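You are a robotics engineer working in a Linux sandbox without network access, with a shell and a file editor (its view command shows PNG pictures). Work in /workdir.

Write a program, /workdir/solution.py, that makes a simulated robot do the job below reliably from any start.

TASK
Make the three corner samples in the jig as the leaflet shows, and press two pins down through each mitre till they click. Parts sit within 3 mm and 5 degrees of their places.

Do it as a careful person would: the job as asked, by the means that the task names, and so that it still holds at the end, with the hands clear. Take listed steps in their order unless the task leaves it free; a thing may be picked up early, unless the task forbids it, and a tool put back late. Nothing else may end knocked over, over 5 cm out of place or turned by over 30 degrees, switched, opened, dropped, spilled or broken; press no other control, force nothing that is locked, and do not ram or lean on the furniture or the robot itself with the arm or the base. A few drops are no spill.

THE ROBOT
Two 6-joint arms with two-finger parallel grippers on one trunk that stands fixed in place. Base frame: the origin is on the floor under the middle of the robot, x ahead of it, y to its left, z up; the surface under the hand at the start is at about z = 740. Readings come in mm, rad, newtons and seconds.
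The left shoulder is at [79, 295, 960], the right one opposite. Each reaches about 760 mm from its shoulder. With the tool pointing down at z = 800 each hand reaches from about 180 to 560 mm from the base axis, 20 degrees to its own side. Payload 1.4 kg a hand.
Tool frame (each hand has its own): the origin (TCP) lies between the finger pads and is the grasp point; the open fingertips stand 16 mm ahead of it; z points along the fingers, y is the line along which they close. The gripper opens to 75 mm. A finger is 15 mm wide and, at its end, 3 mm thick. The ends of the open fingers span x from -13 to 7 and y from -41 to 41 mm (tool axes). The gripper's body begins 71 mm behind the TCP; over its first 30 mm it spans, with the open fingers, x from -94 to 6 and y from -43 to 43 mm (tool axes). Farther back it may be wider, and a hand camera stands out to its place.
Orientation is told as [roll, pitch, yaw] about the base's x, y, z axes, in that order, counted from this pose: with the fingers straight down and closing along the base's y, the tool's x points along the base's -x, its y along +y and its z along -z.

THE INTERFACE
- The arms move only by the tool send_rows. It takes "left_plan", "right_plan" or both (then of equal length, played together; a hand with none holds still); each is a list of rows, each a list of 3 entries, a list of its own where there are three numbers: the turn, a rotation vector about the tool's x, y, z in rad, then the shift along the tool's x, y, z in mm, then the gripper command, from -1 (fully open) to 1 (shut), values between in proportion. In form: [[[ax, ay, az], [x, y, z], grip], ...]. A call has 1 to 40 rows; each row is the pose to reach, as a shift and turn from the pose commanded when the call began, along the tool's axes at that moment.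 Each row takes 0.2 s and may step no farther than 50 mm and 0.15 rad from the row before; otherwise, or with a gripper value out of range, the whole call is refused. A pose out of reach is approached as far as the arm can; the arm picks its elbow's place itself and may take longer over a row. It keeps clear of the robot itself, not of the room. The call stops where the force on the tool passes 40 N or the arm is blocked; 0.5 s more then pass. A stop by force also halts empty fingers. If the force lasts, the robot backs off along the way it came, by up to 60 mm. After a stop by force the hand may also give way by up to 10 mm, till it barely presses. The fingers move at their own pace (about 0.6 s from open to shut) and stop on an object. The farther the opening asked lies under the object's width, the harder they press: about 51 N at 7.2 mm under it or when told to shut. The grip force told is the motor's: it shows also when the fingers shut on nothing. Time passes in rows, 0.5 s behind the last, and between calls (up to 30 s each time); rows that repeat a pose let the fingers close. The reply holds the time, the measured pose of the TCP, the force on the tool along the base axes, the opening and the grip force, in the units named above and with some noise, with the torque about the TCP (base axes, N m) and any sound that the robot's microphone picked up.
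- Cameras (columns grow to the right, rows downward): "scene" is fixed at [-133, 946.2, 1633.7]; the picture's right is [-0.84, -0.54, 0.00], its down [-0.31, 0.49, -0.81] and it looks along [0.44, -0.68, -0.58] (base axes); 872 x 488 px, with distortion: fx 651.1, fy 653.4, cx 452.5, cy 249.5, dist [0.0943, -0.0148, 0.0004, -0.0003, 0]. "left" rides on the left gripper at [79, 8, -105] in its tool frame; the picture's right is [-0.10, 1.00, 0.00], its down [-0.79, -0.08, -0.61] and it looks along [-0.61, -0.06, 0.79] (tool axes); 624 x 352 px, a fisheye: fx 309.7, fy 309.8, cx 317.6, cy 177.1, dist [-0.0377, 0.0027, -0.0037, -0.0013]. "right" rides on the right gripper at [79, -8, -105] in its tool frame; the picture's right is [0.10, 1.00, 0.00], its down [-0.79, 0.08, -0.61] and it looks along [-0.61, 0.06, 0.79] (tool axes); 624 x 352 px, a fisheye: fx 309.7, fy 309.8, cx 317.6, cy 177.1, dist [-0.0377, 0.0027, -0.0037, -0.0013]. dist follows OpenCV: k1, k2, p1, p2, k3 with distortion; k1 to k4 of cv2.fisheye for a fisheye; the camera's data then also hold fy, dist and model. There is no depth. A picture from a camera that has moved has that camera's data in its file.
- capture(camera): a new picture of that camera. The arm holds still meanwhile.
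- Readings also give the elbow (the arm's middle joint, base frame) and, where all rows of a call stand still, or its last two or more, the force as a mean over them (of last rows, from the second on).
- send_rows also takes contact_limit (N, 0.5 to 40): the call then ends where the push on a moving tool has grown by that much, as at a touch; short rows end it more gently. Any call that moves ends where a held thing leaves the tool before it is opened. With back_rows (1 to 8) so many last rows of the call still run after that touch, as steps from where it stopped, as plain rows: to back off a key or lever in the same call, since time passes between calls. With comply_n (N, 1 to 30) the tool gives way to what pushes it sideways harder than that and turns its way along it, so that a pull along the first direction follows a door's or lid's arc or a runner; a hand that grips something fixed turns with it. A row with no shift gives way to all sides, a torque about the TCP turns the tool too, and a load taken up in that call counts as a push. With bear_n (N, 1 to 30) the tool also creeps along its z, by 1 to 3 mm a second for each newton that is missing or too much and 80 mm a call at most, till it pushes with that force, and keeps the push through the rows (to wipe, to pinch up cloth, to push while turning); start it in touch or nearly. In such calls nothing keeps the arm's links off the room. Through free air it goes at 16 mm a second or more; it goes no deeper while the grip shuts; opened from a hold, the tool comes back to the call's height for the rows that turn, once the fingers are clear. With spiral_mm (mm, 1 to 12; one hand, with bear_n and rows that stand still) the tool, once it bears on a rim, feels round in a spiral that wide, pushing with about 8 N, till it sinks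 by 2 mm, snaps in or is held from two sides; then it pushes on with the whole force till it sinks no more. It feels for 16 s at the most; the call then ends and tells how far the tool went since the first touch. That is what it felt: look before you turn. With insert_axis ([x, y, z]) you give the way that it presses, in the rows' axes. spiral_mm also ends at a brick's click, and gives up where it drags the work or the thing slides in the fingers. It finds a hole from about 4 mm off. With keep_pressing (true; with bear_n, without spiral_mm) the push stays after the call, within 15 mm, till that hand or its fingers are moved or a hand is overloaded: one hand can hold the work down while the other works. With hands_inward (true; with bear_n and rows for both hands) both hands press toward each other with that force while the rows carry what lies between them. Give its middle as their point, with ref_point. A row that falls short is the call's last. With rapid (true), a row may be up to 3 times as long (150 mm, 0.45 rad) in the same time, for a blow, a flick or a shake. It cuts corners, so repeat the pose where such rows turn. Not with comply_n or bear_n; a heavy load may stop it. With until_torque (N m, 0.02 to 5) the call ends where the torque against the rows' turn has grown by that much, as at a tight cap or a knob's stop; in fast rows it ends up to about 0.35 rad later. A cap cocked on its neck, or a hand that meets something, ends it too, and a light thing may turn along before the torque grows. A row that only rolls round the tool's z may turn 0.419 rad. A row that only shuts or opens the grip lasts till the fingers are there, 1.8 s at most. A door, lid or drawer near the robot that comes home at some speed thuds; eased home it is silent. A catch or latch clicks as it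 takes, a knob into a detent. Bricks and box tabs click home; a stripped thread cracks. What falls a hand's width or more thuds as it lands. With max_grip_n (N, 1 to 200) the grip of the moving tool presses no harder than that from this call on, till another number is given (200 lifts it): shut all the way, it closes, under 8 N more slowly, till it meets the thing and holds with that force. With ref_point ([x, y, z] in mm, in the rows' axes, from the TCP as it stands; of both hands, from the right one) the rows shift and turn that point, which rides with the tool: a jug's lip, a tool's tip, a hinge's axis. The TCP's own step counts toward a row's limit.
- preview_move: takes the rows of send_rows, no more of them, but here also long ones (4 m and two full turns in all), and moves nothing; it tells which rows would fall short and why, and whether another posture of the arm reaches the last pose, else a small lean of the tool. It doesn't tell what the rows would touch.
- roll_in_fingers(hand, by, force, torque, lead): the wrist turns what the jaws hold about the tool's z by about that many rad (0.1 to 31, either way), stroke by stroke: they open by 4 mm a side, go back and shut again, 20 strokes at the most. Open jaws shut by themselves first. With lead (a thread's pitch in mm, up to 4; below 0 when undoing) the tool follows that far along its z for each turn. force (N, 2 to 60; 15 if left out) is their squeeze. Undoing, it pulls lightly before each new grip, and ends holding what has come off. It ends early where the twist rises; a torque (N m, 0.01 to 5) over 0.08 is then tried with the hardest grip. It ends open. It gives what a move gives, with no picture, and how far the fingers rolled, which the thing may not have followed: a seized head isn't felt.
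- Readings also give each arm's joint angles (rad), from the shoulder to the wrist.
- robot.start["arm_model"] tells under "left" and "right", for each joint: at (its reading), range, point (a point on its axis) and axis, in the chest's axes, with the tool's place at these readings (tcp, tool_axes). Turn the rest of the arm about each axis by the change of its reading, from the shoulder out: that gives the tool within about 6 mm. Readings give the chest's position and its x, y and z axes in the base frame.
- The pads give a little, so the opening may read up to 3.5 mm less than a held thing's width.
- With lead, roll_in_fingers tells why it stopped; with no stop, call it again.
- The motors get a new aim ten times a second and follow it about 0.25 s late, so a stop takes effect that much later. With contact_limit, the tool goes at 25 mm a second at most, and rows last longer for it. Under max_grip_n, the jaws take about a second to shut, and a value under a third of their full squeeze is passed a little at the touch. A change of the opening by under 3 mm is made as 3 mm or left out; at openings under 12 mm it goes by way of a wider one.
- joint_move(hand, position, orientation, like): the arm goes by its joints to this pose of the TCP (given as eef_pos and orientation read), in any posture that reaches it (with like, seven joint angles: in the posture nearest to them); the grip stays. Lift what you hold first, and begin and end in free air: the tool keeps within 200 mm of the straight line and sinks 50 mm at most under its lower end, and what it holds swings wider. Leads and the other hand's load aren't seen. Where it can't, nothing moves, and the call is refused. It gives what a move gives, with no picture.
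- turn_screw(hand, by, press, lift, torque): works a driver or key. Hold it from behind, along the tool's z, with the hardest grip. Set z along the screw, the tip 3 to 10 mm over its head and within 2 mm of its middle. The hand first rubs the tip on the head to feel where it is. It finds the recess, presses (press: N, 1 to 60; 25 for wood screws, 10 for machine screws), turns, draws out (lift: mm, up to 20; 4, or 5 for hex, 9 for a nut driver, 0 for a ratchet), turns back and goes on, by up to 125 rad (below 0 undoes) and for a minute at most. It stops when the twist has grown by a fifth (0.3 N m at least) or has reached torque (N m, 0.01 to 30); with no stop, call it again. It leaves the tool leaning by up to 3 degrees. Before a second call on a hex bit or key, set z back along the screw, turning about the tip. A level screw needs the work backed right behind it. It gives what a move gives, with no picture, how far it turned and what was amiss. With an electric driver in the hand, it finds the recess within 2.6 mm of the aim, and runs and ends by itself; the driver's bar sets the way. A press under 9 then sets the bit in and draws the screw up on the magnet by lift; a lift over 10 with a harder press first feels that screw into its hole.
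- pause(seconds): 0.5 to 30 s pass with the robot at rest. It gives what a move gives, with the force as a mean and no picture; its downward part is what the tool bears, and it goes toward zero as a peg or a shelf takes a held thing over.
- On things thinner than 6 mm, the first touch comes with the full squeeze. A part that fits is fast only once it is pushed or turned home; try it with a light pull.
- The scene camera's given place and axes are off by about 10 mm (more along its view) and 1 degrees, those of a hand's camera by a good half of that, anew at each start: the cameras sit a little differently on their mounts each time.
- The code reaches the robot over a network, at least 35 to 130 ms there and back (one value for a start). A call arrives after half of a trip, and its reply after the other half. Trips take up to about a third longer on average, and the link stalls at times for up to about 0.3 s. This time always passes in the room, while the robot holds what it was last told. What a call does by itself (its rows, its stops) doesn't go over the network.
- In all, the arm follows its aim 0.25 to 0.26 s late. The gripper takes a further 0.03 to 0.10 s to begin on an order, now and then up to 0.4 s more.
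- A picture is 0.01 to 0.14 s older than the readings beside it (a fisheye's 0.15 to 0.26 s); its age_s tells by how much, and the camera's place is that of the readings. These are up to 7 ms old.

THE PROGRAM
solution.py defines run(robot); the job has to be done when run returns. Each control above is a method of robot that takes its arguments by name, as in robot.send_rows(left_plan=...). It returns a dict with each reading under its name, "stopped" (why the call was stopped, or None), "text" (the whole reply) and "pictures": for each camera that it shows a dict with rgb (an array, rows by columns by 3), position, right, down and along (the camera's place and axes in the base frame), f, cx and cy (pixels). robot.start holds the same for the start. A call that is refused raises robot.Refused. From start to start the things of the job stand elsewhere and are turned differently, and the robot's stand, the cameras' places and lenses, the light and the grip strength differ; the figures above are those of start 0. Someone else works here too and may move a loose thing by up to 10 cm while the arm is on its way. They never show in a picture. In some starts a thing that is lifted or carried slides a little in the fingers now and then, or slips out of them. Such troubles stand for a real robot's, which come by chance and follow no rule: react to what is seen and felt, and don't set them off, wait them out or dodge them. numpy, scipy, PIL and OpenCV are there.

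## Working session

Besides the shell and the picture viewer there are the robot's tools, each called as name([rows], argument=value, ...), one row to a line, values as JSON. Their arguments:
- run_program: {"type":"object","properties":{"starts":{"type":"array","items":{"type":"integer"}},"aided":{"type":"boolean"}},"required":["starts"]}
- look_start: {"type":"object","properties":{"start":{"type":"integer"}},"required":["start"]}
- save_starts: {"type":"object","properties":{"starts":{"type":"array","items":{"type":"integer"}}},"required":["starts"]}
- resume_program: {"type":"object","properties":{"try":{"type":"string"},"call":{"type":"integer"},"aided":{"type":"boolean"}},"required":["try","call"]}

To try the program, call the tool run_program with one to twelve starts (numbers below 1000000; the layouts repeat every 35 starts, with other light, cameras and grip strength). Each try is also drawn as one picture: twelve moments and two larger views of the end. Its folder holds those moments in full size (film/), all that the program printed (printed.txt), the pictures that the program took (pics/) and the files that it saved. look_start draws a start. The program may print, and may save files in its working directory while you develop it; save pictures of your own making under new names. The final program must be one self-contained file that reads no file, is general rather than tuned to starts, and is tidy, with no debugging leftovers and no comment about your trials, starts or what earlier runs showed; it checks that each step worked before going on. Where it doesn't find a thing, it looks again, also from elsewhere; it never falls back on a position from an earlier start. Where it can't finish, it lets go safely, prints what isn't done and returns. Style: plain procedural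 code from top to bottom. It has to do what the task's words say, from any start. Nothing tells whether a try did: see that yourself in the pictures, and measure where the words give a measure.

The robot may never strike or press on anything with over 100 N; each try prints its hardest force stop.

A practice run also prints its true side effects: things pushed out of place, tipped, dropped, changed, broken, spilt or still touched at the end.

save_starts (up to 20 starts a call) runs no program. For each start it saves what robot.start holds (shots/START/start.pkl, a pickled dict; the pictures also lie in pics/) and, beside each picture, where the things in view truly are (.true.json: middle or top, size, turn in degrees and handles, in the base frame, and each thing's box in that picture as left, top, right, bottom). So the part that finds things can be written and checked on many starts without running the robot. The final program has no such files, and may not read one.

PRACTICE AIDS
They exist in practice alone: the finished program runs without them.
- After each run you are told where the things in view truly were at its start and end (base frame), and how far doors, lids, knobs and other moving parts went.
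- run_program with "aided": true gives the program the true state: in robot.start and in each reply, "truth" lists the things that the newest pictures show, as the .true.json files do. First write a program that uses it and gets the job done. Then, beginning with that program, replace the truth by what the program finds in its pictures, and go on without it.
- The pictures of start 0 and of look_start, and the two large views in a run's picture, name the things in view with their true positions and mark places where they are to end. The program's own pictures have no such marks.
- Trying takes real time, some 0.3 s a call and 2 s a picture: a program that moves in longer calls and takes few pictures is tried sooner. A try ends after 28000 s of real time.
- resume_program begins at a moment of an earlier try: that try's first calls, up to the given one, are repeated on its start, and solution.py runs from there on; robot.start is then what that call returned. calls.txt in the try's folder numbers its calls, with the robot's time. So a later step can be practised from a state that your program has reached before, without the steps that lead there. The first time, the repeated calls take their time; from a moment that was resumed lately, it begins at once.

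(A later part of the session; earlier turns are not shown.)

```bash
cd /workdir && cat src/e_plan.py src/g_legs.py
```

```text
# ---------------------------------------------------------------- keeping clear of things

def obstacles(without=None):
    """All that stands in the room, in one set of solids."""
    items = [(S['board body'], EYE), (S['jig body'], S['jig']), (S['room body'], EYE), (S['shelf body'], inv(S['board']))]
    items += [(leg['body'], leg['pose']) for leg in S['legs'] if leg['pose'] is not None and leg is not without]
    items += [(S['pin body'], shift(top)) for top in S['pins'] if top is not None]
    corners = np.vstack([apply(T, body['corners']) for body, T in items])
    return {'planes': np.vstack([body['planes'][:, np.arange(7) % body['planes'].shape[1]] @ inv(T) for body, T in items]),
            'low': corners.min(1), 'high': corners.max(1), 'frame': np.vstack([apply(T, body['frame']) for body, T in items])}


def clearance(world, items, far=10.0):
    """The least distance between the items and the world's solids, up to far."""
    least = far
    for body, T in items:
        points = apply(T, body['frame'])
        low, high = points.min(0) - far, points.max(0) + far
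        near = ((world['high'] > low) & (world['low'] < high)).all(1)
        if near.any():
            others = world['frame'][world['frame'][:, 2] > low[2]]
            others = others[((others > low) & (others < high)).all(1)]
            least = min(least, depths(world['planes'][near], points).min(),
                        depths(body['planes'], apply(inv(T), others)).min(initial=far))
    return least


def hand_solids(T, gap):
    return hand_items(T, gap)[:2] + [(S['housing body'], T)]


def arm_clearance(world, hand, q):
    joints = apply(inv(S['board']), chain(hand, q)[1])
    return depths(world['planes'], np.vstack([np.linspace(joints[2], joints[3], 5), joints[4]])).min() - 50


def raised(hand, q, height):
    """Joint angles with the tool so much higher, and as much nearer as that takes."""
    T = forward(hand, q)
    inward = unit([60 - T[0, 3], 300 * SIDE[hand] - T[1, 3], 0])
    for pull in range(0, 200, 15):
        higher = inverse(hand, shift(height * UP + pull * inward) @ T)
        if joint_margins(higher).min() > 0.02:
            return higher
    return q - [0, height / 450, 0, 0, 0, 0]


def route(hand, goal):
    """Joint angles from here to the goal, low but clear of all that is known."""
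    arm, world = S[hand], obstacles()

    def room(q):
        T = tool_at(hand, q)
        held = [(arm['holds']['body'], T @ arm['grasp'])] if arm['holds'] else []
        return min(clearance(world, hand_solids(T, arm['gap']) + held, 30), arm_clearance(world, hand, q))

    ends = [(forward(hand, q)[:3, 3], room(q)) for q in (arm['q'], goal)]
    best = -np.inf, None
    for rise, fall in sorted(grid(*[[0, 40, 90, 160]] * 2).tolist(), key=sum):
        corners = [arm['q'], raised(hand, arm['q'], rise), raised(hand, goal, fall), goal]
        path = [q for a, b in zip(corners, corners[1:]) for q in between(hand, a, b, 22, 0.12)]
        spare = np.inf
        for q in path:
            place = forward(hand, q)[:3, 3]
            spare = min(spare, room(q) - min([28] + [0.7 * free - 1 + 0.12 * norm(place - end) for end, free in ends]))
            if spare < min(best[0], 0):
                break
        if spare > best[0]:
            best = spare, path
        if spare >= 0:
            break
    return best[1]


# ---------------------------------------------------------------- choosing grasps

PAD = np.array([0.5, 0.0, 11.0])  # the point of the pads that is set on a leg
BACK_OFF = shift((0, 0, -45))
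MOVE_COST = 3.0


def leg_grasps(kind):
    """Tool poses in a leg's frame, with the width that is gripped and a cost."""
    thick, wide, long = np.eye(3)[LEG_AXES[kind]]
    spots = [(thick, wide, w * wide + a * long, 17.8, 0.15 * (w > 5) + (a / 70) ** 2)
             for w in (9, 2) for a in range(-40, 31, 10) if a < 26 + w]
    spots += [(wide, thick, t * thick + a * long, 29.8, 0.3 + (a / 70) ** 2) for t in (-2, 2) for a in (-35, -20, -5, 10)]
    corners = S['leg body'][kind, 'red']['corners'].reshape(-1, 3)
    grasps = []
    for closing, other, spot, width, cost in spots:
        for angle in np.radians(np.arange(0, 360, 10)):
            z = np.cos(angle) * long + np.sin(angle) * other
            if ((corners - spot) @ z).min() > -56:
                for y in (closing, -closing):
                    R = np.column_stack([np.cross(y, z), y, z])
                    grasps.append((pose(R, spot - R @ PAD), width, cost))
    return dict(zip(('pose', 'width', 'cost'), map(np.array, zip(*grasps))))


def posture_cost(q):
    """Grows as the arm stretches out, the wrist rolls aside or a joint nears its stop."""
    tight = np.maximum(0.35 - joint_margins(q), 0) / 0.25
    return (tight ** 2).sum(-1) + np.maximum(1.15 - q[..., 2], 0) ** 2 * 1.5 + 0.4 * (q[..., 4] - np.pi / 2) ** 2


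def tools_at(place, grasps):
    """The tool's poses for grasps of a leg at a place; a skew turns each about its pads."""
    T = place['pose'] @ grasps
    pads = T[..., :3, :3] @ PAD + T[..., :3, 3]
    T[..., :3, :3] = place.get('skew', np.eye(3)) @ T[..., :3, :3]
    T[..., :3, 3] = pads - T[..., :3, :3] @ PAD
    return T


def rough_costs(place, grasps):
    """For each hand and grasp at a place: a cost by lean and posture, endless where it clearly cannot be had."""
    T = tools_at(place, grasps['pose'])
    costs = np.full((2, len(T)), np.inf, np.float32)
    lowest = (T[:, 2, :3] @ S['housing body']['corners'][:, :8].reshape(-1, 3).T).min(1) + T[:, 2, 3]
    tips = T[:, 2, 3] + 16 * T[:, 2, 2] - 6 * np.abs(T[:, 2, 0]) - np.abs(T[:, 2, 1]) * (grasps['width'] / 2 + 5)
    usable = np.nonzero((T[:, 2, 2] < 0.05) & (np.abs(T[:, 2, 1]) < 0.8) & (np.minimum(lowest, tips) > place['floor']))[0]
    lean = np.arccos(np.clip(-T[usable, 2, 2], -1, 1))
    for k, hand in enumerate(HANDS):
        q = inverse(hand, S[hand]['stand'] @ T[usable])
        cost = place['cost'] + grasps['cost'][usable] + 0.7 * lean ** 2 + posture_cost(q) + 0.25
        costs[k, usable] = np.where(joint_margins(q).min(1) > -0.05, cost, np.inf)
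    return costs.ravel()


def true_cost(world, leg, place, hand, T, width):
    """What posture and nearness to things add at this tool pose; endless if the tool cannot come, grip and go."""
    way = [joints_for(hand, shift(step) @ T) for step in place['way']] + [joints_for(hand, T @ BACK_OFF)]
    q = joints_for(hand, T)
    if q is None or any(other is None for other in way) or arm_clearance(world, hand, q) < 0:
        return np.inf
    opening = width + place['spread']
    poses = [(T @ shift((0, 0, -back)), opening) for back in (0, 15, 30, 45)] + [(T, width)]
    free = 10.0
    for tool, gap in poses + [(shift(step) @ T, width) for step in place['way']]:
        free = min(free, clearance(world, hand_solids(tool, gap)))
        if free < 1.0:
            return np.inf
    return max(map(posture_cost, way + [q])) - posture_cost(inverse(hand, S[hand]['stand'] @ T)) + (max(7 - free, 0) / 5) ** 2


def seat_places(leg):
    """Ways to leave a leg in its seat: all the way down, or let go early where the fingers or the reach call for it."""
    if leg['kind'] == 'upright':
        return [{'pose': shift(lift * UP) @ seat(leg), 'cost': 0.03 * lift, 'spread': 9, 'floor': POCKET_RIM,
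                 'way': [(0, 3, 52 - lift), (-40, 8, 58 - lift)], 'seat': True} for lift in (0, 8, 16, 24, 30)]
    ways = [(0, 0, 0, 0), (0, 0, 3, 0.2), (0, 0, 6, 0.5), (10, -0.3, 9, 1.5), (20, -1.5, 12, 3), (30, -3, 13, 5)]
    return [{'pose': seat(leg) @ pose(rot_y(-np.radians(tilt)), (x, 0, lift)), 'cost': cost, 'spread': 9, 'floor': CHANNEL_RIM,
             'way': [(0, 1.5, 22 - lift), (-30, 1.5, 30 - lift)], 'seat': True} for tilt, x, lift, cost in ways]


def start_places(leg, skewed):
    """The leg where it is. Jaws that come askew straighten it as they shut, which lets the arm reach farther."""
    long = leg['pose'][:3, LEG_AXES[leg['kind']][2]]
    skews = grid([0, 0.25, -0.25, 0.5, -0.5] if abs(long[2]) < 0.5 else [0], [0, 0.3, -0.3, 0.55, -0.55])
    return [{'pose': leg['pose'], 'skew': rot_z(yaw) @ rot_vec(long * roll), 'cost': (2 + 8 * np.hypot(roll, yaw)) * bool(roll or yaw),
             'spread': 14 + 30 * np.hypot(roll, yaw), 'floor': -9, 'way': [(0, 0, 25)]} for roll, yaw in (skews if skewed else skews[:1])]


def resting_places(leg, world):
    """Free places on the board where the leg can be set down to be gripped anew: on its square end, or as it lies."""
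    standing = np.eye(3) if leg['kind'] == 'upright' else rot_x(np.pi / 2)
    R = leg['pose'][:3, :3]
    up = np.eye(3)[np.abs(R[2]).argmax()] * np.sign(R[2, np.abs(R[2]).argmax()])
    level = rot_vec(unit(np.cross(R @ up, UP)) * np.arccos(np.clip(R[2] @ up, -1, 1))) @ R
    places = []
    for R in [standing] + [level] * int(standing[2] @ up < 0.5):
        height = -(leg['body']['frame'] @ R[2]).min()
        for x, y in np.vstack([grid([-120], np.arange(-240, 241, 60)), grid([-30, 50], [-245, 240])]):
            for yaw in np.radians(np.arange(0, 360, 30)):
                T = pose(rot_z(yaw) @ R, (x, y, height))
                if clearance(world, [(leg['body'], shift((0, 0, 8)) @ T)], 8) > 7:
                    places.append({'pose': T, 'cost': 0.0, 'spread': 14, 'floor': 0, 'way': [(0, 0, 25)]})
    return places


def cheapest_moves(costs, starts, goals):
    """The cheapest chain of (place, grasp, next place) from the first rows of costs to the next ones, by way of the rest."""
    ahead = np.full(len(costs), np.inf, np.float32)
    ahead[starts:starts + goals] = 0
    layers = []
    for _ in range(1 if len(costs) == starts + goals else 4):
        carry = costs + ahead[:, None]
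        total = costs + carry.min(0) + MOVE_COST
        layers.append((carry, total))
        ahead = total.min(1)
        first = ahead[:starts].copy()
        ahead[:starts], ahead[starts:starts + goals] = np.inf, 0
        if first.min() < MOVE_COST * (len(layers) + 1) + 2:
            break
    place, moves = first.argmin(), []
    for carry, total in layers[::-1]:
        if not starts <= place < starts + goals:
            grasp = total[place].argmin()
            moves.append((place, grasp, carry[:, grasp].argmin()))
            place = moves[-1][2]
    return first.min(), moves


def plan_move(leg):
    """The next move that brings the leg toward its seat: hand, grasp, width, from where and to where. None if none does."""
    grasps, world, seats = S['grasps'][leg['kind']], obstacles(leg), seat_places(leg)
    count, found = len(grasps['cost']), None
    for skewed, by_rests in ((False, False), (False, True), (True, True)):
        starts = start_places(leg, skewed)
        places = starts + seats + (resting_places(leg, world) if by_rests else [])
        costs = np.array([rough_costs(place, grasps) for place in places])
        columns = np.nonzero(np.isfinite(costs).sum(0) > 1)[0]
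        costs, checked = costs[:, columns], set()
        while len(columns):
            total, moves = cheapest_moves(costs, len(starts), len(seats))
            unchecked = {(place, grasp) for a, grasp, b in moves for place in (a, b)} - checked
            if total == np.inf or not unchecked:
                break
            for place, grasp in unchecked:
                k, g = divmod(columns[grasp], count)
                T = tools_at(places[place], grasps['pose'][g])
                costs[place, grasp] += true_cost(world, leg, places[place], HANDS[k], T, grasps['width'][g]) - 0.25
            checked |= unchecked
        if len(columns) and total < np.inf:
            k, g = divmod(columns[moves[0][1]], count)
            found = {'hand': HANDS[k], 'grasp': grasps['pose'][g], 'width': grasps['width'][g], 'from': places[moves[0][0]],
                     'to': places[moves[0][2]], 'cost': total, 'moves': len(moves), 'checked': len(checked)}
            if total < 2 * MOVE_COST + 2.5 or by_rests:
                break
    return found


# ---------------------------------------------------------------- handling the legs

def move_to(hand, T):
    q = joints_for(hand, T)
    return q is not None and follow(hand, route(hand, q))


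def slide_to(hand, T, step=10.0):
    path = line(hand, T, step)
    return path is not None and follow(hand, path)


def park(hand):
    q = inverse(hand, tool_pose((250, 430 * SIDE[hand], 1020), 0.5 * SIDE[hand]))
    if np.abs(q - S[hand]['q']).max() > 0.1:
        follow(hand, route(hand, q))


def fit_leg(leg, T, pictures, spread, reaches):
    """Refines a leg's pose T in located pictures; spread is its doubt along and about the board's axes."""
    others = [item for item in world_items() if item[0] is not leg['body']]
    backdrops = [seen_from(picture['pose'], others) + picture['own'] for picture in pictures]
    axes = np.kron(np.eye(2), T[:3, :3])

    def views(X):
        return [(picture, seen_from(picture['pose'], [(leg['body'], X)]) + backdrop, (0,))
                for picture, backdrop in zip(pictures, backdrops)]

    return refine(T, views, axes.T @ firmness(*spread) @ axes, reaches)


def fit_grasp(hand, picture):
    """Measures how the held leg sits in the fingers. Tells whether it was seen there."""
    arm = S[hand]
    backdrop = seen_from(picture['pose'], world_items()) + seen_from(arm['mount'], hand_items(EYE, arm['gap']))
    axes = np.kron(np.eye(2), arm['grasp'][:3, :3])

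    def views(grasp):
        return [(picture, seen_from(arm['mount'], [(arm['holds']['body'], grasp)]) + backdrop, (0,))]

    fit = refine(arm['grasp'], views, axes.T @ firmness(2, 0.4, 2, 0.01, 0.04, 0.01) @ axes, (10, 5, 3))
    print('  grasp fit %.2f %d' % (fit['score'], fit['due']), offset(fit['pose'], arm['grasp']) * [1, 1, 1, 1e3, 1e3, 1e3])
    if fit['score'] > 0.3:
        arm['grasp'] = fit['pose']
    return fit['score'] > 0.3


def between_pads(grasp):
    """A leg's pose in the tool's frame, once the pads have squared and centred it."""
    k = np.abs(grasp[1, :3]).argmax()
    grasp = turned_about(PAD, np.cross(grasp[:3, k] * np.sign(grasp[1, k]), (0, 1, 0))) @ grasp
    return shift((0, -grasp[1, 3], 0)) @ grasp


def pick(leg, move):
    hand, arm = move['hand'], S[move['hand']]
    arm['opening'] = move['width'] + move['from']['spread']
    T = tools_at(move['from'], move['grasp'])
    move_to(hand, T @ BACK_OFF)
    for _ in range(2):
        fit = fit_leg(leg, leg['pose'], [look(hand)], (3, 3, 0.3, 0.01, 0.01, 0.08), (12, 6, 3))
        print('  leg fit %.2f %d' % (fit['score'], fit['due']), offset(fit['pose'], leg['pose']) * [1, 1, 1, 1e3, 1e3, 1e3])
        if fit['score'] < 0.3:
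            return False
        leg['pose'] = fit['pose']
        T = tools_at(dict(move['from'], pose=leg['pose']), move['grasp'])
        slide_to(hand, T @ shift((0, 0, -14)))
    slide_to(hand, T)
    print('  settle', settle(hand, T, PAD, (1.5, 1.2, 0.03), 6), offset(tool_now(hand), T))
    grasp = inv(tool_now(hand)) @ leg['pose']
    set_gap(hand, 0.0)
    print('  gap', arm['gap'], arm['squeeze'])
    if abs(arm['gap'] - move['width'] + 1) > 3.5:
        return False
    arm['holds'], arm['grasp'], leg['pose'] = leg, between_pads(grasp), None
    slide_to(hand, shift(25 * UP) @ T)
    return fit_grasp(hand, look(hand))


def carry_to(hand, T, within=None):
    """Takes the held leg straight to a pose."""
    arm = S[hand]
    goal = T @ inv(arm['grasp'])
    slide_to(hand, goal)
    if within:
        r = settle(hand, goal, apply(arm['grasp'], (0, 0, -45 * (arm['holds']['kind'] == 'upright'))), within, 8)
        print('  settle', r, offset(tool_now(hand) @ arm['grasp'], T) * [1, 1, 1, 1e3, 1e3, 1e3])


def let_go(hand, opening):
    arm = S[hand]
    leg, T = arm['holds'], tool_now(hand)
    set_gap(hand, opening)
    leg['pose'], arm['holds'] = T @ arm['grasp'], None
    slide_to(hand, T @ BACK_OFF)


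def put(leg, move):
    hand, arm, place = move['hand'], S[move['hand']], move['to']
    way = [shift(step) @ place['pose'] for step in place['way'][::-1]]
    move_to(hand, way[0] @ inv(arm['grasp']))
    fit_grasp(hand, look(hand))
    if 'seat' in place:
        carry_to(hand, way[1])
        fit_grasp(hand, look(hand))
        above = shift((0, 1.0, place['way'][0][2] - 4)) @ place['pose']
        carry_to(hand, above, (0.8, 1.5, 0.015))
    else:
        carry_to(hand, shift(5 * UP) @ place['pose'], (3, 1.5, 0.015))
    carry_to(hand, shift(-1.5 * UP) @ place['pose'])
    print('  down', offset(tool_now(hand) @ arm['grasp'], place['pose']) * [1, 1, 1, 1e3, 1e3, 1e3], arm['force'], arm['lag'] * 1e3)
    fit_grasp(hand, look(hand))
    let_go(hand, move['width'] + place['spread'])
    fit = fit_leg(leg, seat(leg) if 'seat' in place else leg['pose'], [look(hand)], (3, 3, 3, 0.05, 0.05, 0.05), (12, 6, 3))
    print('  put fit %.2f %d' % (fit['score'], fit['due']), offset(fit['pose'], seat(leg) if 'seat' in place else place['pose']) * [1, 1, 1, 1e3, 1e3, 1e3])
    leg['pose'] = fit['pose']
    return 'seat' in place
```

```bash
cd /workdir && cat src/h_pins.py; cat dev/hooks.py dev/truth.py exp/e4.py exp/e8.py build.py L
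```

```text
# ---------------------------------------------------------------- seeing the pins

def summit(scores):
    """The place of the highest score, to a fraction of a cell, and that score."""
    i, j = np.array(np.unravel_index(scores[1:-1, 1:-1].argmax(), np.array(scores.shape) - 2)) + 1
    trios = scores[i - 1:i + 2, j], scores[i, j - 1:j + 2]
    return np.array([i, j]) + [np.clip((a - c) / min(a - 2 * b + c, -1e-6) / 2, -0.5, 0.5) for a, b, c in trios], scores[i, j]


def tip_scores(picture, centre, along):
    """How well a thin bar that runs along a direction ends at each half pixel about centre."""
    v, u = np.meshgrid(np.arange(-24, 24.1, 0.5), np.arange(-18, 18.1, 0.5), indexing='ij')
    uv = centre + v[..., None] * along + u[..., None] * [along[1], -along[0]]
    patch = sample(picture['soft'], uv)
    stands_out = norm((patch - median_filter(patch, (1, 23, 1))) @ (np.eye(3) * 2 - 1 / 3))
    _, who, material, _ = cast(seen_from(picture['pose'], world_items()) + picture['own'], pixel_rays(picture, uv.reshape(-1, 2)))
    seen = cv2.erode((material == MATERIAL['blue']).reshape(u.shape).astype(np.uint8), np.ones((5, 13), np.uint8)) * 1.0
    v, u = np.meshgrid(np.arange(-9, 9.1, 0.5), np.arange(-4.5, 4.6, 0.5), indexing='ij')
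    bar, flanks = np.exp(-(u / 1.5) ** 2), (np.abs(u) > 2.4) * 1.0
    end, shaft, beyond, beside = [correlate(stands_out * seen, w) / (correlate(seen, w) + 0.1 * w.sum()) for w in (
        bar * (v < 0) * (v > -3.1), bar * (v < 0), bar * (v > 0) * (v < 3.1), flanks * (v < 3))]
    scores = np.minimum(end, 1.3 * shaft) - beyond + 0.5 * (np.minimum(shaft, 1.3 * end) - 2 * beside)
    return (scores * cv2.erode(seen, np.ones((9, 1), np.uint8)))[20:-20, 18:-18]


def correct_tip(pin, rates, miss, noise):
    """Takes a measurement into what is known of a held pin's tip."""
    gain = pin['doubt'] @ rates.T @ np.linalg.inv(rates @ pin['doubt'] @ rates.T + noise ** 2 * np.eye(len(miss)))
    pin['tip'], pin['doubt'] = pin['tip'] + gain @ miss, pin['doubt'] - gain @ rates @ pin['doubt']


def loosen_tip(pin, across, along):
    shank = np.outer(*[unit(pin['tip'] - pin['head'])] * 2)
    pin['doubt'] = pin['doubt'] + across ** 2 * (np.eye(3) - shank) + along ** 2 * shank


def see_tip(hand, pin, picture):
    """Measures the held pin's tip against the blue of the board. Tells whether it was seen."""
    view = inv(S[hand]['mount'])
    end = pin['tip'] - 1.0 * unit(pin['tip'] - pin['head'])  # the very point is too thin to show
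    centre, head = project(picture, apply(view, [end, pin['head']]))
    along = unit(centre - head)
    rates = np.array([along, [along[1], -along[0]]]) @ (project(picture, apply(view, end + 0.01 * np.eye(3))) - centre).T / 0.01
    place, score = summit(tip_scores(picture, centre, along))
    print('    tip', DEV['n'], place / 2 - [14, 9], '%.0f' % score)
    DEV.setdefault('out', []).append((DEV['n'], end, None))
    if score > 10:
        correct_tip(pin, rates, place / 2 - [14, 9], 0.3)
    return score > 10


def see_hole(picture, name, pin):
    """Measures a hole in a sample's top, unless the hand or the pin hides it."""
    view, hole = inv(picture['pose']), S['holes'][name]
    shank = project(picture, apply(view @ picture['tool'], np.linspace(pin['head'], pin['tip'], 20)))
    hidden = cast(picture['own'], unit(apply(view, hole + grid([-2.5, 2.5], [-2.5, 2.5], [0]))))[1].max() >= 0
    if hidden or norm(shank - project(picture, apply(view, hole))).min() < 6.5:
        return
    patch = sample(picture['soft'], project(picture, apply(view, hole + grid(*[np.arange(-4, 4.1, 0.25)] * 2, [0]))))
    odd = (norm(patch - np.median(patch, 0)) / norm(np.median(patch, 0))).reshape(33, 33)
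    place, strength = summit((cv2.GaussianBlur(odd, (0, 0), 2.5) - cv2.GaussianBlur(odd, (0, 0), 7))[8:-8, 8:-8])
    if strength > 0.06 and np.abs(place - 8).max() < 7.4:
        S['holes'][name] = hole + np.r_[place * 0.25 - 2, 0] * min(strength / 0.2, 0.85)
    print('    hole', DEV['n'], place * 0.25 - 2, '%.2f' % strength, (S['holes'][name] - [JIG_X, STATION_Y[name[0]] + HOLES_Y[name[1]], 0])[:2])


# ---------------------------------------------------------------- handling the pins

HEAD_IN_HAND = np.array([1.5, 0.0, 11.5])
SHOULDER = np.eye(6)[1]


def pin_posture(hand, head, pitches, heights, gap):
    """The best cost, yaw and pitch for a tool that has a pin's head at a place; the cost is endless if there is none."""
    world, best = obstacles(), (np.inf, 0.0, 0.0)
    towards = head - apply(inv(S['board']), (60, 300 * SIDE[hand], 0))
    for pitch, turn in grid(pitches, [0, 0.3, -0.3, 0.6, -0.6, 1.0, -1.0]):
        yaw = np.arctan2(towards[1], towards[0]) + turn
        T = tool_pose(head, yaw, pitch) @ shift(-HEAD_IN_HAND)
        cost = 4 * pitch ** 2 + 0.3 * turn ** 2 + 0.3 * yaw ** 2
        if cost < best[0]:
            way = [joints_for(hand, shift(height * UP) @ T) for height in heights]
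            cost += np.inf if any(q is None for q in way) else max(map(posture_cost, way))
        if cost < best[0] and clearance(world, hand_solids(shift(min(heights) * UP) @ T, gap)) > 3:
            best = cost, yaw, pitch
    return best


def take_pin(hand, k, yaw, pitch):
    """Draws a pin from the strip by its head. Gives what is known of it in the tool's frame, or None."""
    arm, top = S[hand], PIN_PLACES[k]
    arm['opening'] = 14.0
    T = tool_pose(top, yaw, pitch) @ shift(-HEAD_IN_HAND)
    move_to(hand, shift(30 * UP) @ T)
    look(hand)
    slide_to(hand, T)
    for _ in range(2):
        settle(hand, T, HEAD_IN_HAND, (0.8, 0.8, 0.02), 6)
        tool = look(hand)['tool']
    head, tip = apply(inv(tool), [top, top - PIN_LENGTH * UP]) * [1, 0, 1]
    set_gap(hand, 0.0)
    slide_to(hand, shift(22 * UP) @ T, 5)
    print('  pin', k, 'gap', arm['gap'], apply(inv(tool), top))
    if not 1.0 < arm['gap'] < 5:
        return None
    S['pins'][k] = None
    pin = {'head': head, 'tip': tip, 'doubt': np.zeros((3, 3))}
    loosen_tip(pin, 1.5, 0.4)
    return pin


def inspect_pin(hand, pin, T, y):
    """Holds the pin, turned as T is, before the blue between the strip and the jig and measures its tip."""
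    ray = T[:3, :3] @ unit(pin['tip'] - S[hand]['mount'][:3, 3])
    for distance in (85, 110):
        tip = np.array([-8, y + 50 * ray[1], 0]) - distance * ray
        if move_to(hand, pose(T[:3, :3], tip) @ shift(-pin['tip'])) and see_tip(hand, pin, look(hand)):
            return True
    return False


def shoulder_fall(hand, point):
    """The way that a point of the tool rises with the shoulder, for each mm of height, and the mm that it sinks per rad."""
    rate = board_jacobian(hand, point)[:3, 1]
    return rate / rate[2], -rate[2]


def aim_pin(hand, pin, name, R, aside):
    """Holds the pin's tip where the shoulder alone will bring it down on the hole. Gives the tip's height."""
    for attempt in range(9):
        picture = look(hand)
        see_hole(picture, name, pin)
        tip, slope = apply(picture['tool'], pin['tip']), shoulder_fall(hand, pin['tip'])[0]
        miss = S['holes'][name] + aside + 4.5 * slope - tip
        across = (miss - slope * miss[2])[:2]
        if attempt == 8 or norm(across) < 0.3 + 0.04 * attempt and abs(miss[2]) < 2.5:
            print('    aimed', attempt, DEV['n'], across)
            return tip[2] - SAMPLE_TOP
        goal = pose(R, apply(tool_now(hand), pin['tip']) + miss) @ shift(-pin['tip'])
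        settle(hand, goal, pin['tip'], (0.3, 1.8, 0.06), 6, slope)
        send(hand, [S[hand]['q']])


def dip(hand, point, depth):
    """Lowers a point of the tool by the shoulder alone, softly."""
    arm = S[hand]
    leads = np.linspace(max(arm['lag'][1], SLIDING_LAG[1]), SLIDING_LAG[1] + depth / shoulder_fall(hand, point)[1], int(depth / 1.5) + 2)
    send(hand, [arm['aim'] + SHOULDER * (lead - arm['lag'][1]) for lead in leads])


def enter_hole(hand, pin, name, R, aside):
    """Sets the held pin's tip on its hole. Tells whether it went in; if not, it is lifted off again."""
    move_to(hand, pose(R, S['holes'][name] + 16 * UP) @ shift(-pin['tip']))
    dip(hand, pin['tip'], aim_pin(hand, pin, name, R, aside) + 4)
    for _ in range(2):
        tool = look(hand)['tool']
        miss = apply(tool, pin['tip']) - S['holes'][name]
        print('   dip', DEV['n'], miss, S[hand]['lag'][1], [t for t in pin_truth() if t[0][2] > 855])
        if not -2.8 < miss[2] < -1.2:
            break
        dip(hand, pin['tip'], 4.5)
    if miss[2] < -2.8:
        return True
    correct_tip(pin, tool[2:3, :3], -miss[2:], 0.4)
    loosen_tip(pin, 0.8, 0.1)
    send(hand, [S[hand]['q'] - SHOULDER * (SLIDING_LAG[1] + 12 / shoulder_fall(hand, pin['tip'])[1])] * 2)
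    return False


def pushing(hand, point, force):
    """How far the joints' aims have to lead for a point of the tool to push down with that force."""
    return -board_jacobian(hand, point)[2] * force / 1000 / STIFFNESS * 1.13


def sink_pin(hand, pin, name, R):
    """Leads the entered pin on through the mitre, swaying it where it catches. Gives its head's height at the end."""
    arm, hole = S[hand], S['holes'][name]
    T = pose(R, hole) @ shift(-pin['head'])
    slide_to(hand, shift(18 * UP) @ T, 3)
    slide_to(hand, shift(10 * UP) @ T, 3)
    for turn in range(13):
        head = apply(look(hand)['tool'], pin['head']) - hole
        print('   sink', turn, head, arm['force'], [t for t in pin_truth() if t[0][2] > 853])
        if head[2] < 13.5 or turn == 12:
            return head[2]
        radius = 1.0 + 0.2 * turn
        path = [joints_for(hand, shift((radius * np.cos(a), radius * np.sin(a), head[2] - 2)) @ T) for a in (turn + np.array([0.5, 1])) * 2.1]
        follow(hand, path, pushing(hand, pin['head'], 2.5))


def push_down(hand, T, point):
    """Pushes harder and harder with a point of the tool that is at T. Tells whether a click was heard."""
    arm, q = S[hand], joints_for(hand, T)
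    lead = pushing(hand, point, 1.0)
    for force in (4, 8, 12, 16, 20, 24, 28, 32):
        send(hand, between(hand, arm['aim'], q + lead * force, 6) + [q + lead * force])
        print('   push', force, apply(tool_now(hand), point) - apply(T, point), arm['force'], arm['gap'], extra())
        if 'snap' in S['reply']['text']:
            break
    clicked = 'snap' in S['reply']['text']
    send(hand, between(hand, arm['aim'], joints_for(hand, shift(-5 * UP) @ T), 20))
    return clicked


def press_pin(hand, name, height, yaw, pitch):
    """Presses a standing pin home with the shut fingertips. Tells whether it clicked."""
    arm, hole = S[hand], S['holes'][name]
    spot = np.array([min(0.3 + 16 * pitch, 5.6), 0, 16])
    T = tool_pose(hole, yaw, pitch) @ shift(-spot)
    slide_to(hand, shift((height + 8) * UP) @ T)
    set_gap(hand, 0.0)
    for _ in range(2):
        look(hand)
        settle(hand, shift((height + 3.5) * UP) @ T, spot, (0.7, 1.5, 0.03), 6)
    clicked = push_down(hand, shift((height - 2) * UP) @ T, spot)
    slide_to(hand, shift(22 * UP) @ T)
    return clicked


def set_pin(name, pitches=np.arange(0, 0.91, 0.1)):
    hole = S['holes'][name]
    (cost, yaw, pitch), hand = min((pin_posture(hand, hole + PIN_LENGTH * UP, pitches, (-14, 16), 12), hand) for hand in HANDS)
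    park(HANDS[hand == 'left'])
    (_, pick_yaw, _), k = min((pin_posture(hand, top, [pitch], (0, 30), 14), k) for k, top in enumerate(S['pins']) if top is not None)
    print('pin', name, hand, 'cost %.1f yaw %.2f pitch %.2f' % (cost, yaw, pitch), 't', S['reply']['clock'])
    arm, pin = S[hand], take_pin(hand, k, pick_yaw, pitch)
    R = tool_pose(hole, yaw, pitch)[:3, :3]
    for attempt in range(8):
        inspect_pin(hand, pin, tool_pose(hole, pick_yaw, pitch), PIN_PLACES[k][1])
        if enter_hole(hand, pin, name, R, np.zeros(3)):
            break
    else:
        return False
    height = sink_pin(hand, pin, name, R)
    T = pose(R, S['holes'][name] + height * UP) @ shift(-pin['head'])
    settle(hand, T, pin['head'], (0.6, 2, 0.05), 4)
    print('   centred', apply(look(hand)['tool'], pin['head']) - S['holes'][name], [t for t in pin_truth() if t[0][2] > 851])
    clicked = push_down(hand, shift(-2 * UP) @ T, pin['head'])
    height = apply(look(hand)['tool'], pin['head'])[2] - SAMPLE_TOP
    print('   after', DEV['n'], height, [t for t in pin_truth() if t[0][2] > 851])
    send(hand, [arm['q']])
    set_gap(hand, 12.0)
    print('   open', extra())
    slide_to(hand, shift(6 * UP) @ T)
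    if not clicked:
        clicked = press_pin(hand, name, height, yaw, pitch)
    look(hand)
    print('   clicked', clicked, DEV['n'], [t for t in pin_truth() if t[0][2] > 851])
    return clicked
import pickle,time,sys
cv2.setNumThreads(1)
np.set_printoptions(precision=2,suppress=True,linewidth=200)
DEV=dict(n=0)
_locate=locate
def locate(hand,picture):
    t=time.process_time(); e=tool_now(hand); p=_locate(hand,picture); DEV['n']+=1; x=offset(p['tool'],e)
    d={k:v for k,v in p.items() if k not in('soft','own')}; a=S[hand]
    pickle.dump(dict(pic=d,hand=hand,tag=DEV.get('tag',''),gap=a['gap'],mount=a['mount'],q=a['q'],holds=a['holds'] and (a['holds'].get('kind'),a['holds'].get('colour')),grasp=a.get('grasp'),board=S['board'],jig=S['jig'],
        legs=[(l['kind'],l['colour'],l['pose']) for l in S['legs']],truth=DEV.get('truth')),open('c%03d.pkl'%DEV['n'],'wb'))
    if DEV.get('v',1): print('  pic',DEV['n'],hand[0],'%.2f %d'%(p['fit']['score'],p['fit']['due']),x[:3],x[3:]*1e3,'%.1fs'%(time.process_time()-t))
    return p
def capture(camera):
    r=S['robot'].capture(camera=camera); DEV['truth']=r.get('truth'); return prepared(r['pictures'][camera])
def deg(T): return Rotation.from_matrix(T[:3,:3]).as_euler('xyz',degrees=True)
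def go(hand,T,step=35):
    q=joints_for(hand,T); ok=follow(hand,between(hand,S[hand]['q'],q,step))
    if not ok: print('GO',S['reply']['stopped'],S['reply']['text'][:200])
def extra(): return ' | '.join(l for l in S['reply']['text'].split('\n') if not l.startswith(('left_','right_','chest','clock','left joints','right joints')))
_print=print
def print(*a,**k):
    with open('log.txt','a') as f: _print(*a,**k,file=f)
def resumed(robot,path):
    S.clear(); S.update(pickle.load(open('/workdir/runs/'+path+'/S.pkl','rb'))); S['robot']=robot; S['reply']=robot.start; build_models()
    for l in S['legs']: l['body']=S['leg body'][l['kind'],l['colour']]
def save_state():
    pickle.dump({k:v for k,v in S.items() if k not in('robot','reply')},open('S.pkl','wb'))
def pin_truth():
    return [(t['centre'],t['tilt']) for t in DEV['truth'] or [] if t['name']=='corner pin']
import json,pickle
def truth_legs(things,board):
    """leg dicts from a truth list (colours by order, fallen legs guessed)"""
    legs=[]; n={'upright':0,'lying':0}
    for t in things:
        if 'sample leg' not in t['name']: continue
        kind=t['name'].split()[0]; colour=('black','grey','red')[n[kind]%3]; n[kind]+=1
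        R=rot_z(np.radians(t['yaw']+90))
        if t['tilt']>5: R=R@rot_y(np.radians(t['tilt']))
        T=inv(board)@pose(R,t['centre'])
        legs.append({'kind':kind,'colour':colour,'body':S['leg body'][kind,colour],'pose':T})
    return legs
def truth_board(things):
    t=[t for t in things if 'job board' in t['name']][0]
    return pose(rot_z(np.radians(t['yaw']+90)),(t['centre'][0],t['centre'][1],749))
def all_truth(s):
    out=json.load(open(f'/workdir/shots/{s}/pics/000_scene.true.json'))['things']
    for c in ('left','right'):
        for t in json.load(open(f'/workdir/shots/{s}/pics/000_{c}.true.json'))['things']:
            if not any(u['name']==t['name'] and u['centre']==t['centre'] for u in out): out.append(t)
    return out
exec(open('/workdir/dev/truth.py').read())
def survey0():
    for h in HANDS:
        s=SIDE[h]; jump(h,inverse(h,tool_pose((250,430*s,1020),0.5*s)))
    for h in HANDS:
        s=SIDE[h]
        by=S['board'][1,3]
        for p,yaw,pt in (((-130,250*s,230),0,0),((-100,150*s,210),-0.8*s,0.3),((-60,330*s,200),0.6*s,0.3),((-130,60*s,190),-0.3*s,0.3)):
            q=joints_for(h,tool_pose(p,yaw,pt))
            if q is not None: follow(h,between(h,S[h]['q'],q,35)); look(h)
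        park(h)
def run(robot):
    begin(robot); th=list(robot.start['truth']); S['legs']=truth_legs(th,truth_board(th)); print([(l['kind'],l['colour'],l['pose'][:3,3]) for l in S['legs']])
    survey0(); DEV['v']=0
    for kind in ('upright','lying'):
        for colour in LEG_COLOURS:
            leg=[l for l in S['legs'] if l['kind']==kind and l['colour']==colour][0]
            for k in range(3):
                m=plan_move(leg)
                if m is None: print('no plan'); break
                T=tools_at(m['from'],m['grasp']); G=tools_at(m['to'],m['grasp'])
                print(kind,colour,m['hand'],m['moves'],'%.1f'%m['cost'],m['width'],'from',T[:3,3],T[:3,2],'to',G[:3,3],G[:3,2],'pic',DEV['n'],'t',S['reply']['clock'])
                park('left' if m['hand']=='right' else 'right')
                if not pick(leg,m): print('pick failed'); return
                if put(leg,m): break
    for h in HANDS: park(h)
    pickle.dump({k:v for k,v in S.items() if k not in('robot','reply')},open('S.pkl','wb'))
def run(robot):
    resumed(robot,'013_start5'); DEV['v']=0
    for l in S['legs']: l['pose']=seat(l)
    S['holes']={(c,k):np.array([JIG_X,STATION_Y[c]+HOLES_Y[k],SAMPLE_TOP]) for k in (0,1) for c in LEG_COLOURS}
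    for name in S['holes']:
        if not set_pin(name,*([np.array([0.55])] if name[1] else [])): break
    for h in HANDS: park(h)
    pickle.dump(DEV['out'],open('out.pkl','wb'))
import sys,glob
# build.py [experiment.py]  -> solution.py
parts=sorted(glob.glob('/workdir/src/*.py')); s=''.join(open(f).read() for f in parts)
if len(sys.argv)>1:
    s="import os\nos.environ['OMP_NUM_THREADS']=os.environ['OPENBLAS_NUM_THREADS']='1'\n"+s+'\n'+open('/workdir/dev/hooks.py').read()+'\n'+open(sys.argv[1]).read()
open('/workdir/solution.py','w').write(s); compile(s,'solution.py','exec')
#!/bin/bash
# L [run prefix] : log of a run (default: the last)
d=$(ls -d /workdir/runs/${1}* | tail -1); cat $d/log.txt; tail -n 12 $d/printed.txt
```

```bash
cd /workdir && cat lst.py mont.py mp.py; python lst.py 0 1 2 7 8 9 13 15 | cut -c1-220; ls runs
```

```text
import json,sys,pickle
for s in map(int,sys.argv[1:]):
    t=json.load(open(f'shots/{s}/pics/000_scene.true.json'))['things']
    d=pickle.load(open(f'shots/{s}/start.pkl','rb'))
    print('---',s,d['left_eef_pos'],d['right_eef_pos'],d['chest position'],d['pictures']['scene']['position'])
    for x in sorted(t,key=lambda x:x['name']):
        print('  ',x['name'],x['centre'],x['size'],x['yaw'],x['tilt'],{k:v for k,v in x.items() if k not in('name','centre','size','yaw','tilt','box','foot_top_z')})
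import sys,cv2,numpy as np
out=sys.argv[1]; cols=int(sys.argv[2]); sc=float(sys.argv[3])
ims=[]
for f in sys.argv[4:]:
    im=cv2.imread(f); im=cv2.resize(im,None,fx=sc,fy=sc,interpolation=cv2.INTER_CUBIC if sc>1 else cv2.INTER_AREA)
    cv2.putText(im,f[-40:],(3,14),0,0.45,(0,255,255),1); ims.append(im)
h=max(i.shape[0] for i in ims); w=max(i.shape[1] for i in ims)
rows=(len(ims)+cols-1)//cols
M=np.zeros((rows*h,cols*w,3),np.uint8)
for k,i in enumerate(ims): M[k//cols*h:k//cols*h+i.shape[0],k%cols*w:k%cols*w+i.shape[1]]=i
cv2.imwrite(out,M)
import sys,cv2,numpy as np,pickle
# mp.py out cols scale run idx...   (pictures turned upright)
out=sys.argv[1]; cols=int(sys.argv[2]); sc=float(sys.argv[3]); run=sys.argv[4]
ims=[]; crop=None
for f in sys.argv[5:]:
    if ',' in f: crop=list(map(int,f.split(','))); continue
    d=pickle.load(open(f'{run}/c{int(f):03d}.pkl','rb')); im=d['pic']['rgb'][:,:,::-1]
    if crop: im=im[crop[1]:crop[3],crop[0]:crop[2]]
    im=(255*(im/255.)**0.75).astype(np.uint8)
    im=cv2.resize(np.ascontiguousarray(im[::-1,::-1]),None,fx=sc,fy=sc,interpolation=cv2.INTER_CUBIC if sc>1 else cv2.INTER_AREA)
    cv2.putText(im,f+' '+d['tag'],(3,14),0,0.5,(0,255,255),1); ims.append(im)
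h=max(i.shape[0] for i in ims); w=max(i.shape[1] for i in ims)
rows=(len(ims)+cols-1)//cols
M=np.zeros((rows*h,cols*w,3),np.uint8)
for k,i in enumerate(ims): M[k//cols*h:k//cols*h+i.shape[0],k%cols*w:k%cols*w+i.shape[1]]=i
cv2.imwrite(out,M)
--- 0 [329.4, 217.0, 994.7] [281.7, -430.5, 991.6] [0.1, 0.0, 959.9] [-133.   946.2 1633.7]
   corner sample job board [480.0, 68.0, 757.0] [860.0, 330.0, 34.0] -90.0 0 {}
   keepsake button [333.0, 588.0, 750.0] [24.0, 24.0, 17.0] -90.0 0 {}
   lying sample leg [460.0, -175.0, 764.0] [100.0, 18.0, 30.0] 11.0 0 {}
   lying sample leg [555.0, -337.0, 764.0] [100.0, 18.0, 30.0] 20.0 0 {}
   lying sample leg [343.0, -95.0, 764.0] [100.0, 18.0, 30.0] -7.0 0 {}
   pinning jig [540.0, 68.0, 798.0] [390.0, 90.0, 99.0] -90.0 0 {}
   upright sample leg [332.0, 398.0, 799.0] [30.0, 18.0, 100.0] -60.0 0 {}
   upright sample leg [382.0, 197.0, 799.0] [30.0, 18.0, 100.0] -26.0 0 {}
   upright sample leg [633.0, 329.0, 799.0] [30.0, 18.0, 100.0] -51.0 0 {}
--- 1 [257.6, 86.2, 994.0] [292.2, -165.7, 993.5] [-0.0, 0.0, 960.0] [  146.1 -1032.2  1656.9]
   corner sample job board [480.0, -82.0, 757.0] [860.0, 330.0, 34.0] -90.0 0 {}
   keepsake button [333.0, 438.0, 750.0] [24.0, 24.0, 17.0] -90.0 0 {}
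   lying sample leg [360.0, -345.0, 764.0] [100.0, 18.0, 30.0] 41.0 0 {}
   lying sample leg [322.0, 25.0, 764.0] [100.0, 18.0, 30.0] 73.0 0 {}
   lying sample leg [386.0, -244.0, 764.0] [100.0, 18.0, 30.0] -41.0 0 {}
   pinning jig [540.0, -82.0, 798.0] [390.0, 90.0, 99.0] -90.0 0 {}
   upright sample leg [329.0, 112.0, 799.0] [30.0, 18.0, 100.0] -96.0 0 {}
   upright sample leg [682.0, 76.0, 784.0] [30.0, 18.0, 100.0] 89.0 41 {}
   upright sample leg [385.0, -86.0, 799.0] [30.0, 18.0, 100.0] -22.0 0 {}
--- 2 [267.1, 50.3, 995.1] [290.4, -164.0, 994.0] [-0.1, -0.2, 959.9] [  28.1 -848.1 1463.6]
   corner sample job board [430.0, -82.0, 757.0] [860.0, 330.0, 34.0] -90.0 0 {}
   lying sample leg [625.0, -449.0, 749.0] [100.0, 18.0, 30.0] 86.0 90 {}
   lying sample leg [277.0, -134.0, 764.0] [100.0, 18.0, 30.0] 141.0 0 {}
   lying sample leg [566.0, -174.0, 764.0] [100.0, 18.0, 30.0] 99.0 0 {}
   pinning jig [490.0, -82.0, 798.0] [390.0, 90.0, 99.0] -90.0 0 {}
   upright sample leg [632.0, 43.0, 749.0] [30.0, 18.0, 100.0] -23.0 90 {}
   upright sample leg [411.0, -29.0, 799.0] [30.0, 18.0, 100.0] -166.0 0 {}
   upright sample leg [474.0, 232.0, 799.0] [30.0, 18.0, 100.0] 146.0 0 {}
--- 7 [296.1, 151.9, 994.7] [261.4, -88.8, 1027.4] [0.1, 0.1, 959.8] [ 234.2 -719.8 1351.1]
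   corner sample job board [480.0, 18.0, 757.0] [860.0, 330.0, 34.0] -90.0 0 {}
   lying sample leg [628.0, -58.0, 764.0] [100.0, 18.0, 30.0] 101.0 0 {}
   lying sample leg [350.0, -57.0, 764.0] [100.0, 18.0, 30.0] 138.0 0 {}
   lying sample leg [345.0, -266.0, 764.0] [100.0, 18.0, 30.0] 104.0 0 {}
   pinning jig [540.0, 18.0, 798.0] [390.0, 90.0, 99.0] -90.0 0 {}
   upright sample leg [397.0, 283.0, 799.0] [30.0, 18.0, 100.0] -172.0 0 {}
   upright sample leg [615.0, 188.0, 799.0] [30.0, 18.0, 100.0] 90.0 0 {}
   upright sample leg [638.0, 142.0, 799.0] [30.0, 18.0, 100.0] 116.0 0 {}
--- 8 [326.4, 223.6, 994.9] [282.8, -425.6, 991.5] [0.0, 0.2, 960.0] [ 226.6 1049.4 1725.6]
   corner sample job board [480.0, 68.0, 757.0] [860.0, 330.0, 34.0] -90.0 0 {}
   keepsake button [333.0, 588.0, 750.0] [24.0, 24.0, 17.0] -90.0 0 {}
   lying sample leg [327.0, -280.0, 764.0] [100.0, 18.0, 30.0] -106.0 0 {}
   lying sample leg [447.0, -306.0, 764.0] [100.0, 18.0, 30.0] -53.0 0 {}
   lying sample leg [584.0, -174.0, 758.0] [100.0, 18.0, 30.0] 31.0 90 {}
   pinning jig [540.0, 68.0, 798.0] [390.0, 90.0, 99.0] -90.0 0 {}
   upright sample leg [360.0, 413.0, 799.0] [30.0, 18.0, 100.0] -13.0 0 {}
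   upright sample leg [457.0, 240.0, 799.0] [30.0, 18.0, 100.0] 117.0 0 {}
   upright sample leg [453.0, 307.0, 799.0] [30.0, 18.0, 100.0] 81.0 0 {}
--- 9 [269.2, 56.3, 994.8] [289.5, -172.6, 1030.2] [0.1, 0.1, 960.0] [ 380.1  500.8 1574.6]
   corner sample job board [480.0, -82.0, 757.0] [860.0, 330.0, 34.0] -90.0 0 {}
   lying sample leg [351.0, -216.0, 764.0] [100.0, 18.0, 30.0] -8.0 0 {}
   lying sample leg [633.0, -429.0, 764.0] [100.0, 18.0, 30.0] -7.0 0 {}
   lying sample leg [633.0, -273.0, 764.0] [100.0, 18.0, 30.0] 96.0 0 {}
   pinning jig [540.0, -82.0, 798.0] [390.0, 90.0, 99.0] -90.0 0 {}
   upright sample leg [467.0, 183.0, 799.0] [30.0, 18.0, 100.0] -117.0 0 {}
   upright sample leg [319.0, 204.0, 799.0] [30.0, 18.0, 100.0] 146.0 0 {}
   upright sample leg [304.0, 84.0, 790.0] [30.0, 18.0, 100.0] 53.0 0 {}
--- 13 [272.1, 35.6, 995.1] [308.7, -245.5, 994.1] [-0.1, 0.1, 960.0] [ 317.8 -817.5 1460.5]
   corner sample job board [530.0, -182.0, 757.0] [860.0, 330.0, 34.0] -90.0 0 {}
   keepsake button [383.0, 338.0, 750.0] [24.0, 24.0, 17.0] -90.0 0 {}
   lying sample leg [338.0, -374.0, 749.0] [100.0, 18.0, 30.0] -125.0 90 {}
   lying sample leg [396.0, -117.0, 764.0] [100.0, 18.0, 30.0] 133.0 0 {}
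   lying sample leg [591.0, -413.0, 764.0] [100.0, 18.0, 30.0] 16.0 0 {}
   pinning jig [590.0, -182.0, 798.0] [390.0, 90.0, 99.0] -90.0 0 {}
   upright sample leg [355.0, 168.0, 790.0] [30.0, 18.0, 100.0] 72.0 0 {}
   upright sample leg [540.0, 55.0, 799.0] [30.0, 18.0, 100.0] 115.0 0 {}
   upright sample leg [485.0, 62.0, 799.0] [30.0, 18.0, 100.0] 95.0 0 {}
--- 15 [314.0, 112.4, 995.3] [307.2, -134.7, 994.4] [0.1, 0.0, 960.0] [  -4.7 -757.1 1472.6]
   corner sample job board [380.0, -32.0, 757.0] [860.0, 330.0, 34.0] -90.0 0 {}
   leaflet [714.0, -46.0, 873.0] [420.0, 193.0, 265.0] -100.0 0 {}
   lying sample leg [315.0, -270.0, 764.0] [100.0, 18.0, 30.0] -177.0 0 {}
   lying sample leg [241.0, -114.0, 764.0] [100.0, 18.0, 30.0] 29.0 0 {}
   lying sample leg [597.0, -364.0, 755.0] [100.0, 18.0, 30.0] 111.0 180 {}
   pinning jig [440.0, -32.0, 798.0] [390.0, 90.0, 99.0] -90.0 0 {}
   upright sample leg [271.0, 123.0, 799.0] [30.0, 18.0, 100.0] 174.0 0 {}
   upright sample leg [235.0, 297.0, 799.0] [30.0, 18.0, 100.0] -63.0 0 {}
   upright sample leg [403.0, 225.0, 799.0] [30.0, 18.0, 100.0] -103.0 0 {}
002_start1
005_start0
006_start0
007_start3
007_start5
007_start7
008_start10
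009_start10
010_start12
011_start12
012_start12
013_start5
014_start5
015_start5
016_start5
017_start5
018_start5
019_start5
020_start5
```

View /workdir/start0/pics/000_scene.png

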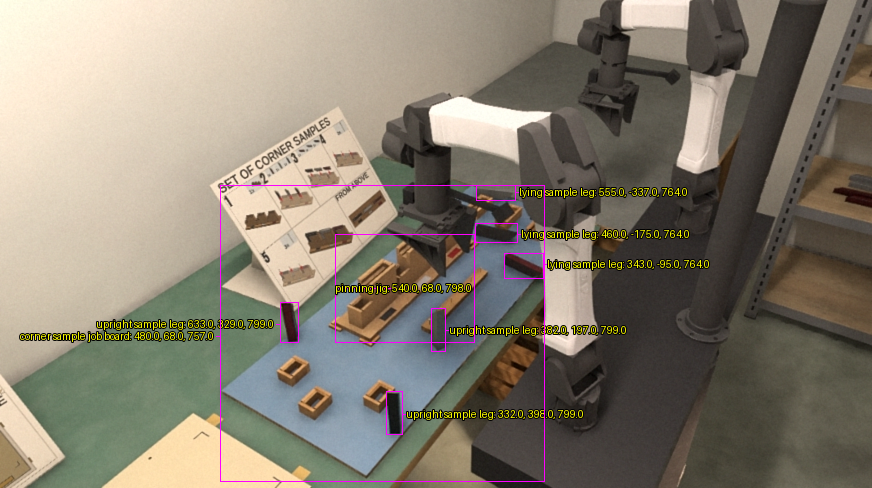

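```bash
cd /workdir && ls runs/013_start5 | head -80 | tr '\n' ' '; python mp.py v/a.png 3 0.8 runs/013_start5 1 2 3 4 5 6 7 8 9
```

```text
S.pkl c001.pkl c002.pkl c003.pkl c004.pkl c005.pkl c006.pkl c007.pkl c008.pkl c009.pkl c010.pkl c011.pkl c012.pkl c013.pkl c014.pkl c015.pkl c016.pkl c017.pkl c018.pkl c019.pkl c020.pkl c021.pkl c022.pkl c023.pkl c024.pkl c025.pkl c026.pkl c027.pkl c028.pkl c029.pkl c030.pkl c031.pkl c032.pkl c033.pkl c034.pkl c035.pkl c036.pkl c037.pkl c038.pkl c039.pkl c040.pkl c041.pkl c042.pkl c043.pkl c044.pkl c045.pkl c046.pkl c047.pkl c048.pkl c049.pkl c050.pkl calls.txt film film.png log.txt pics printed.txt solution.py 
```

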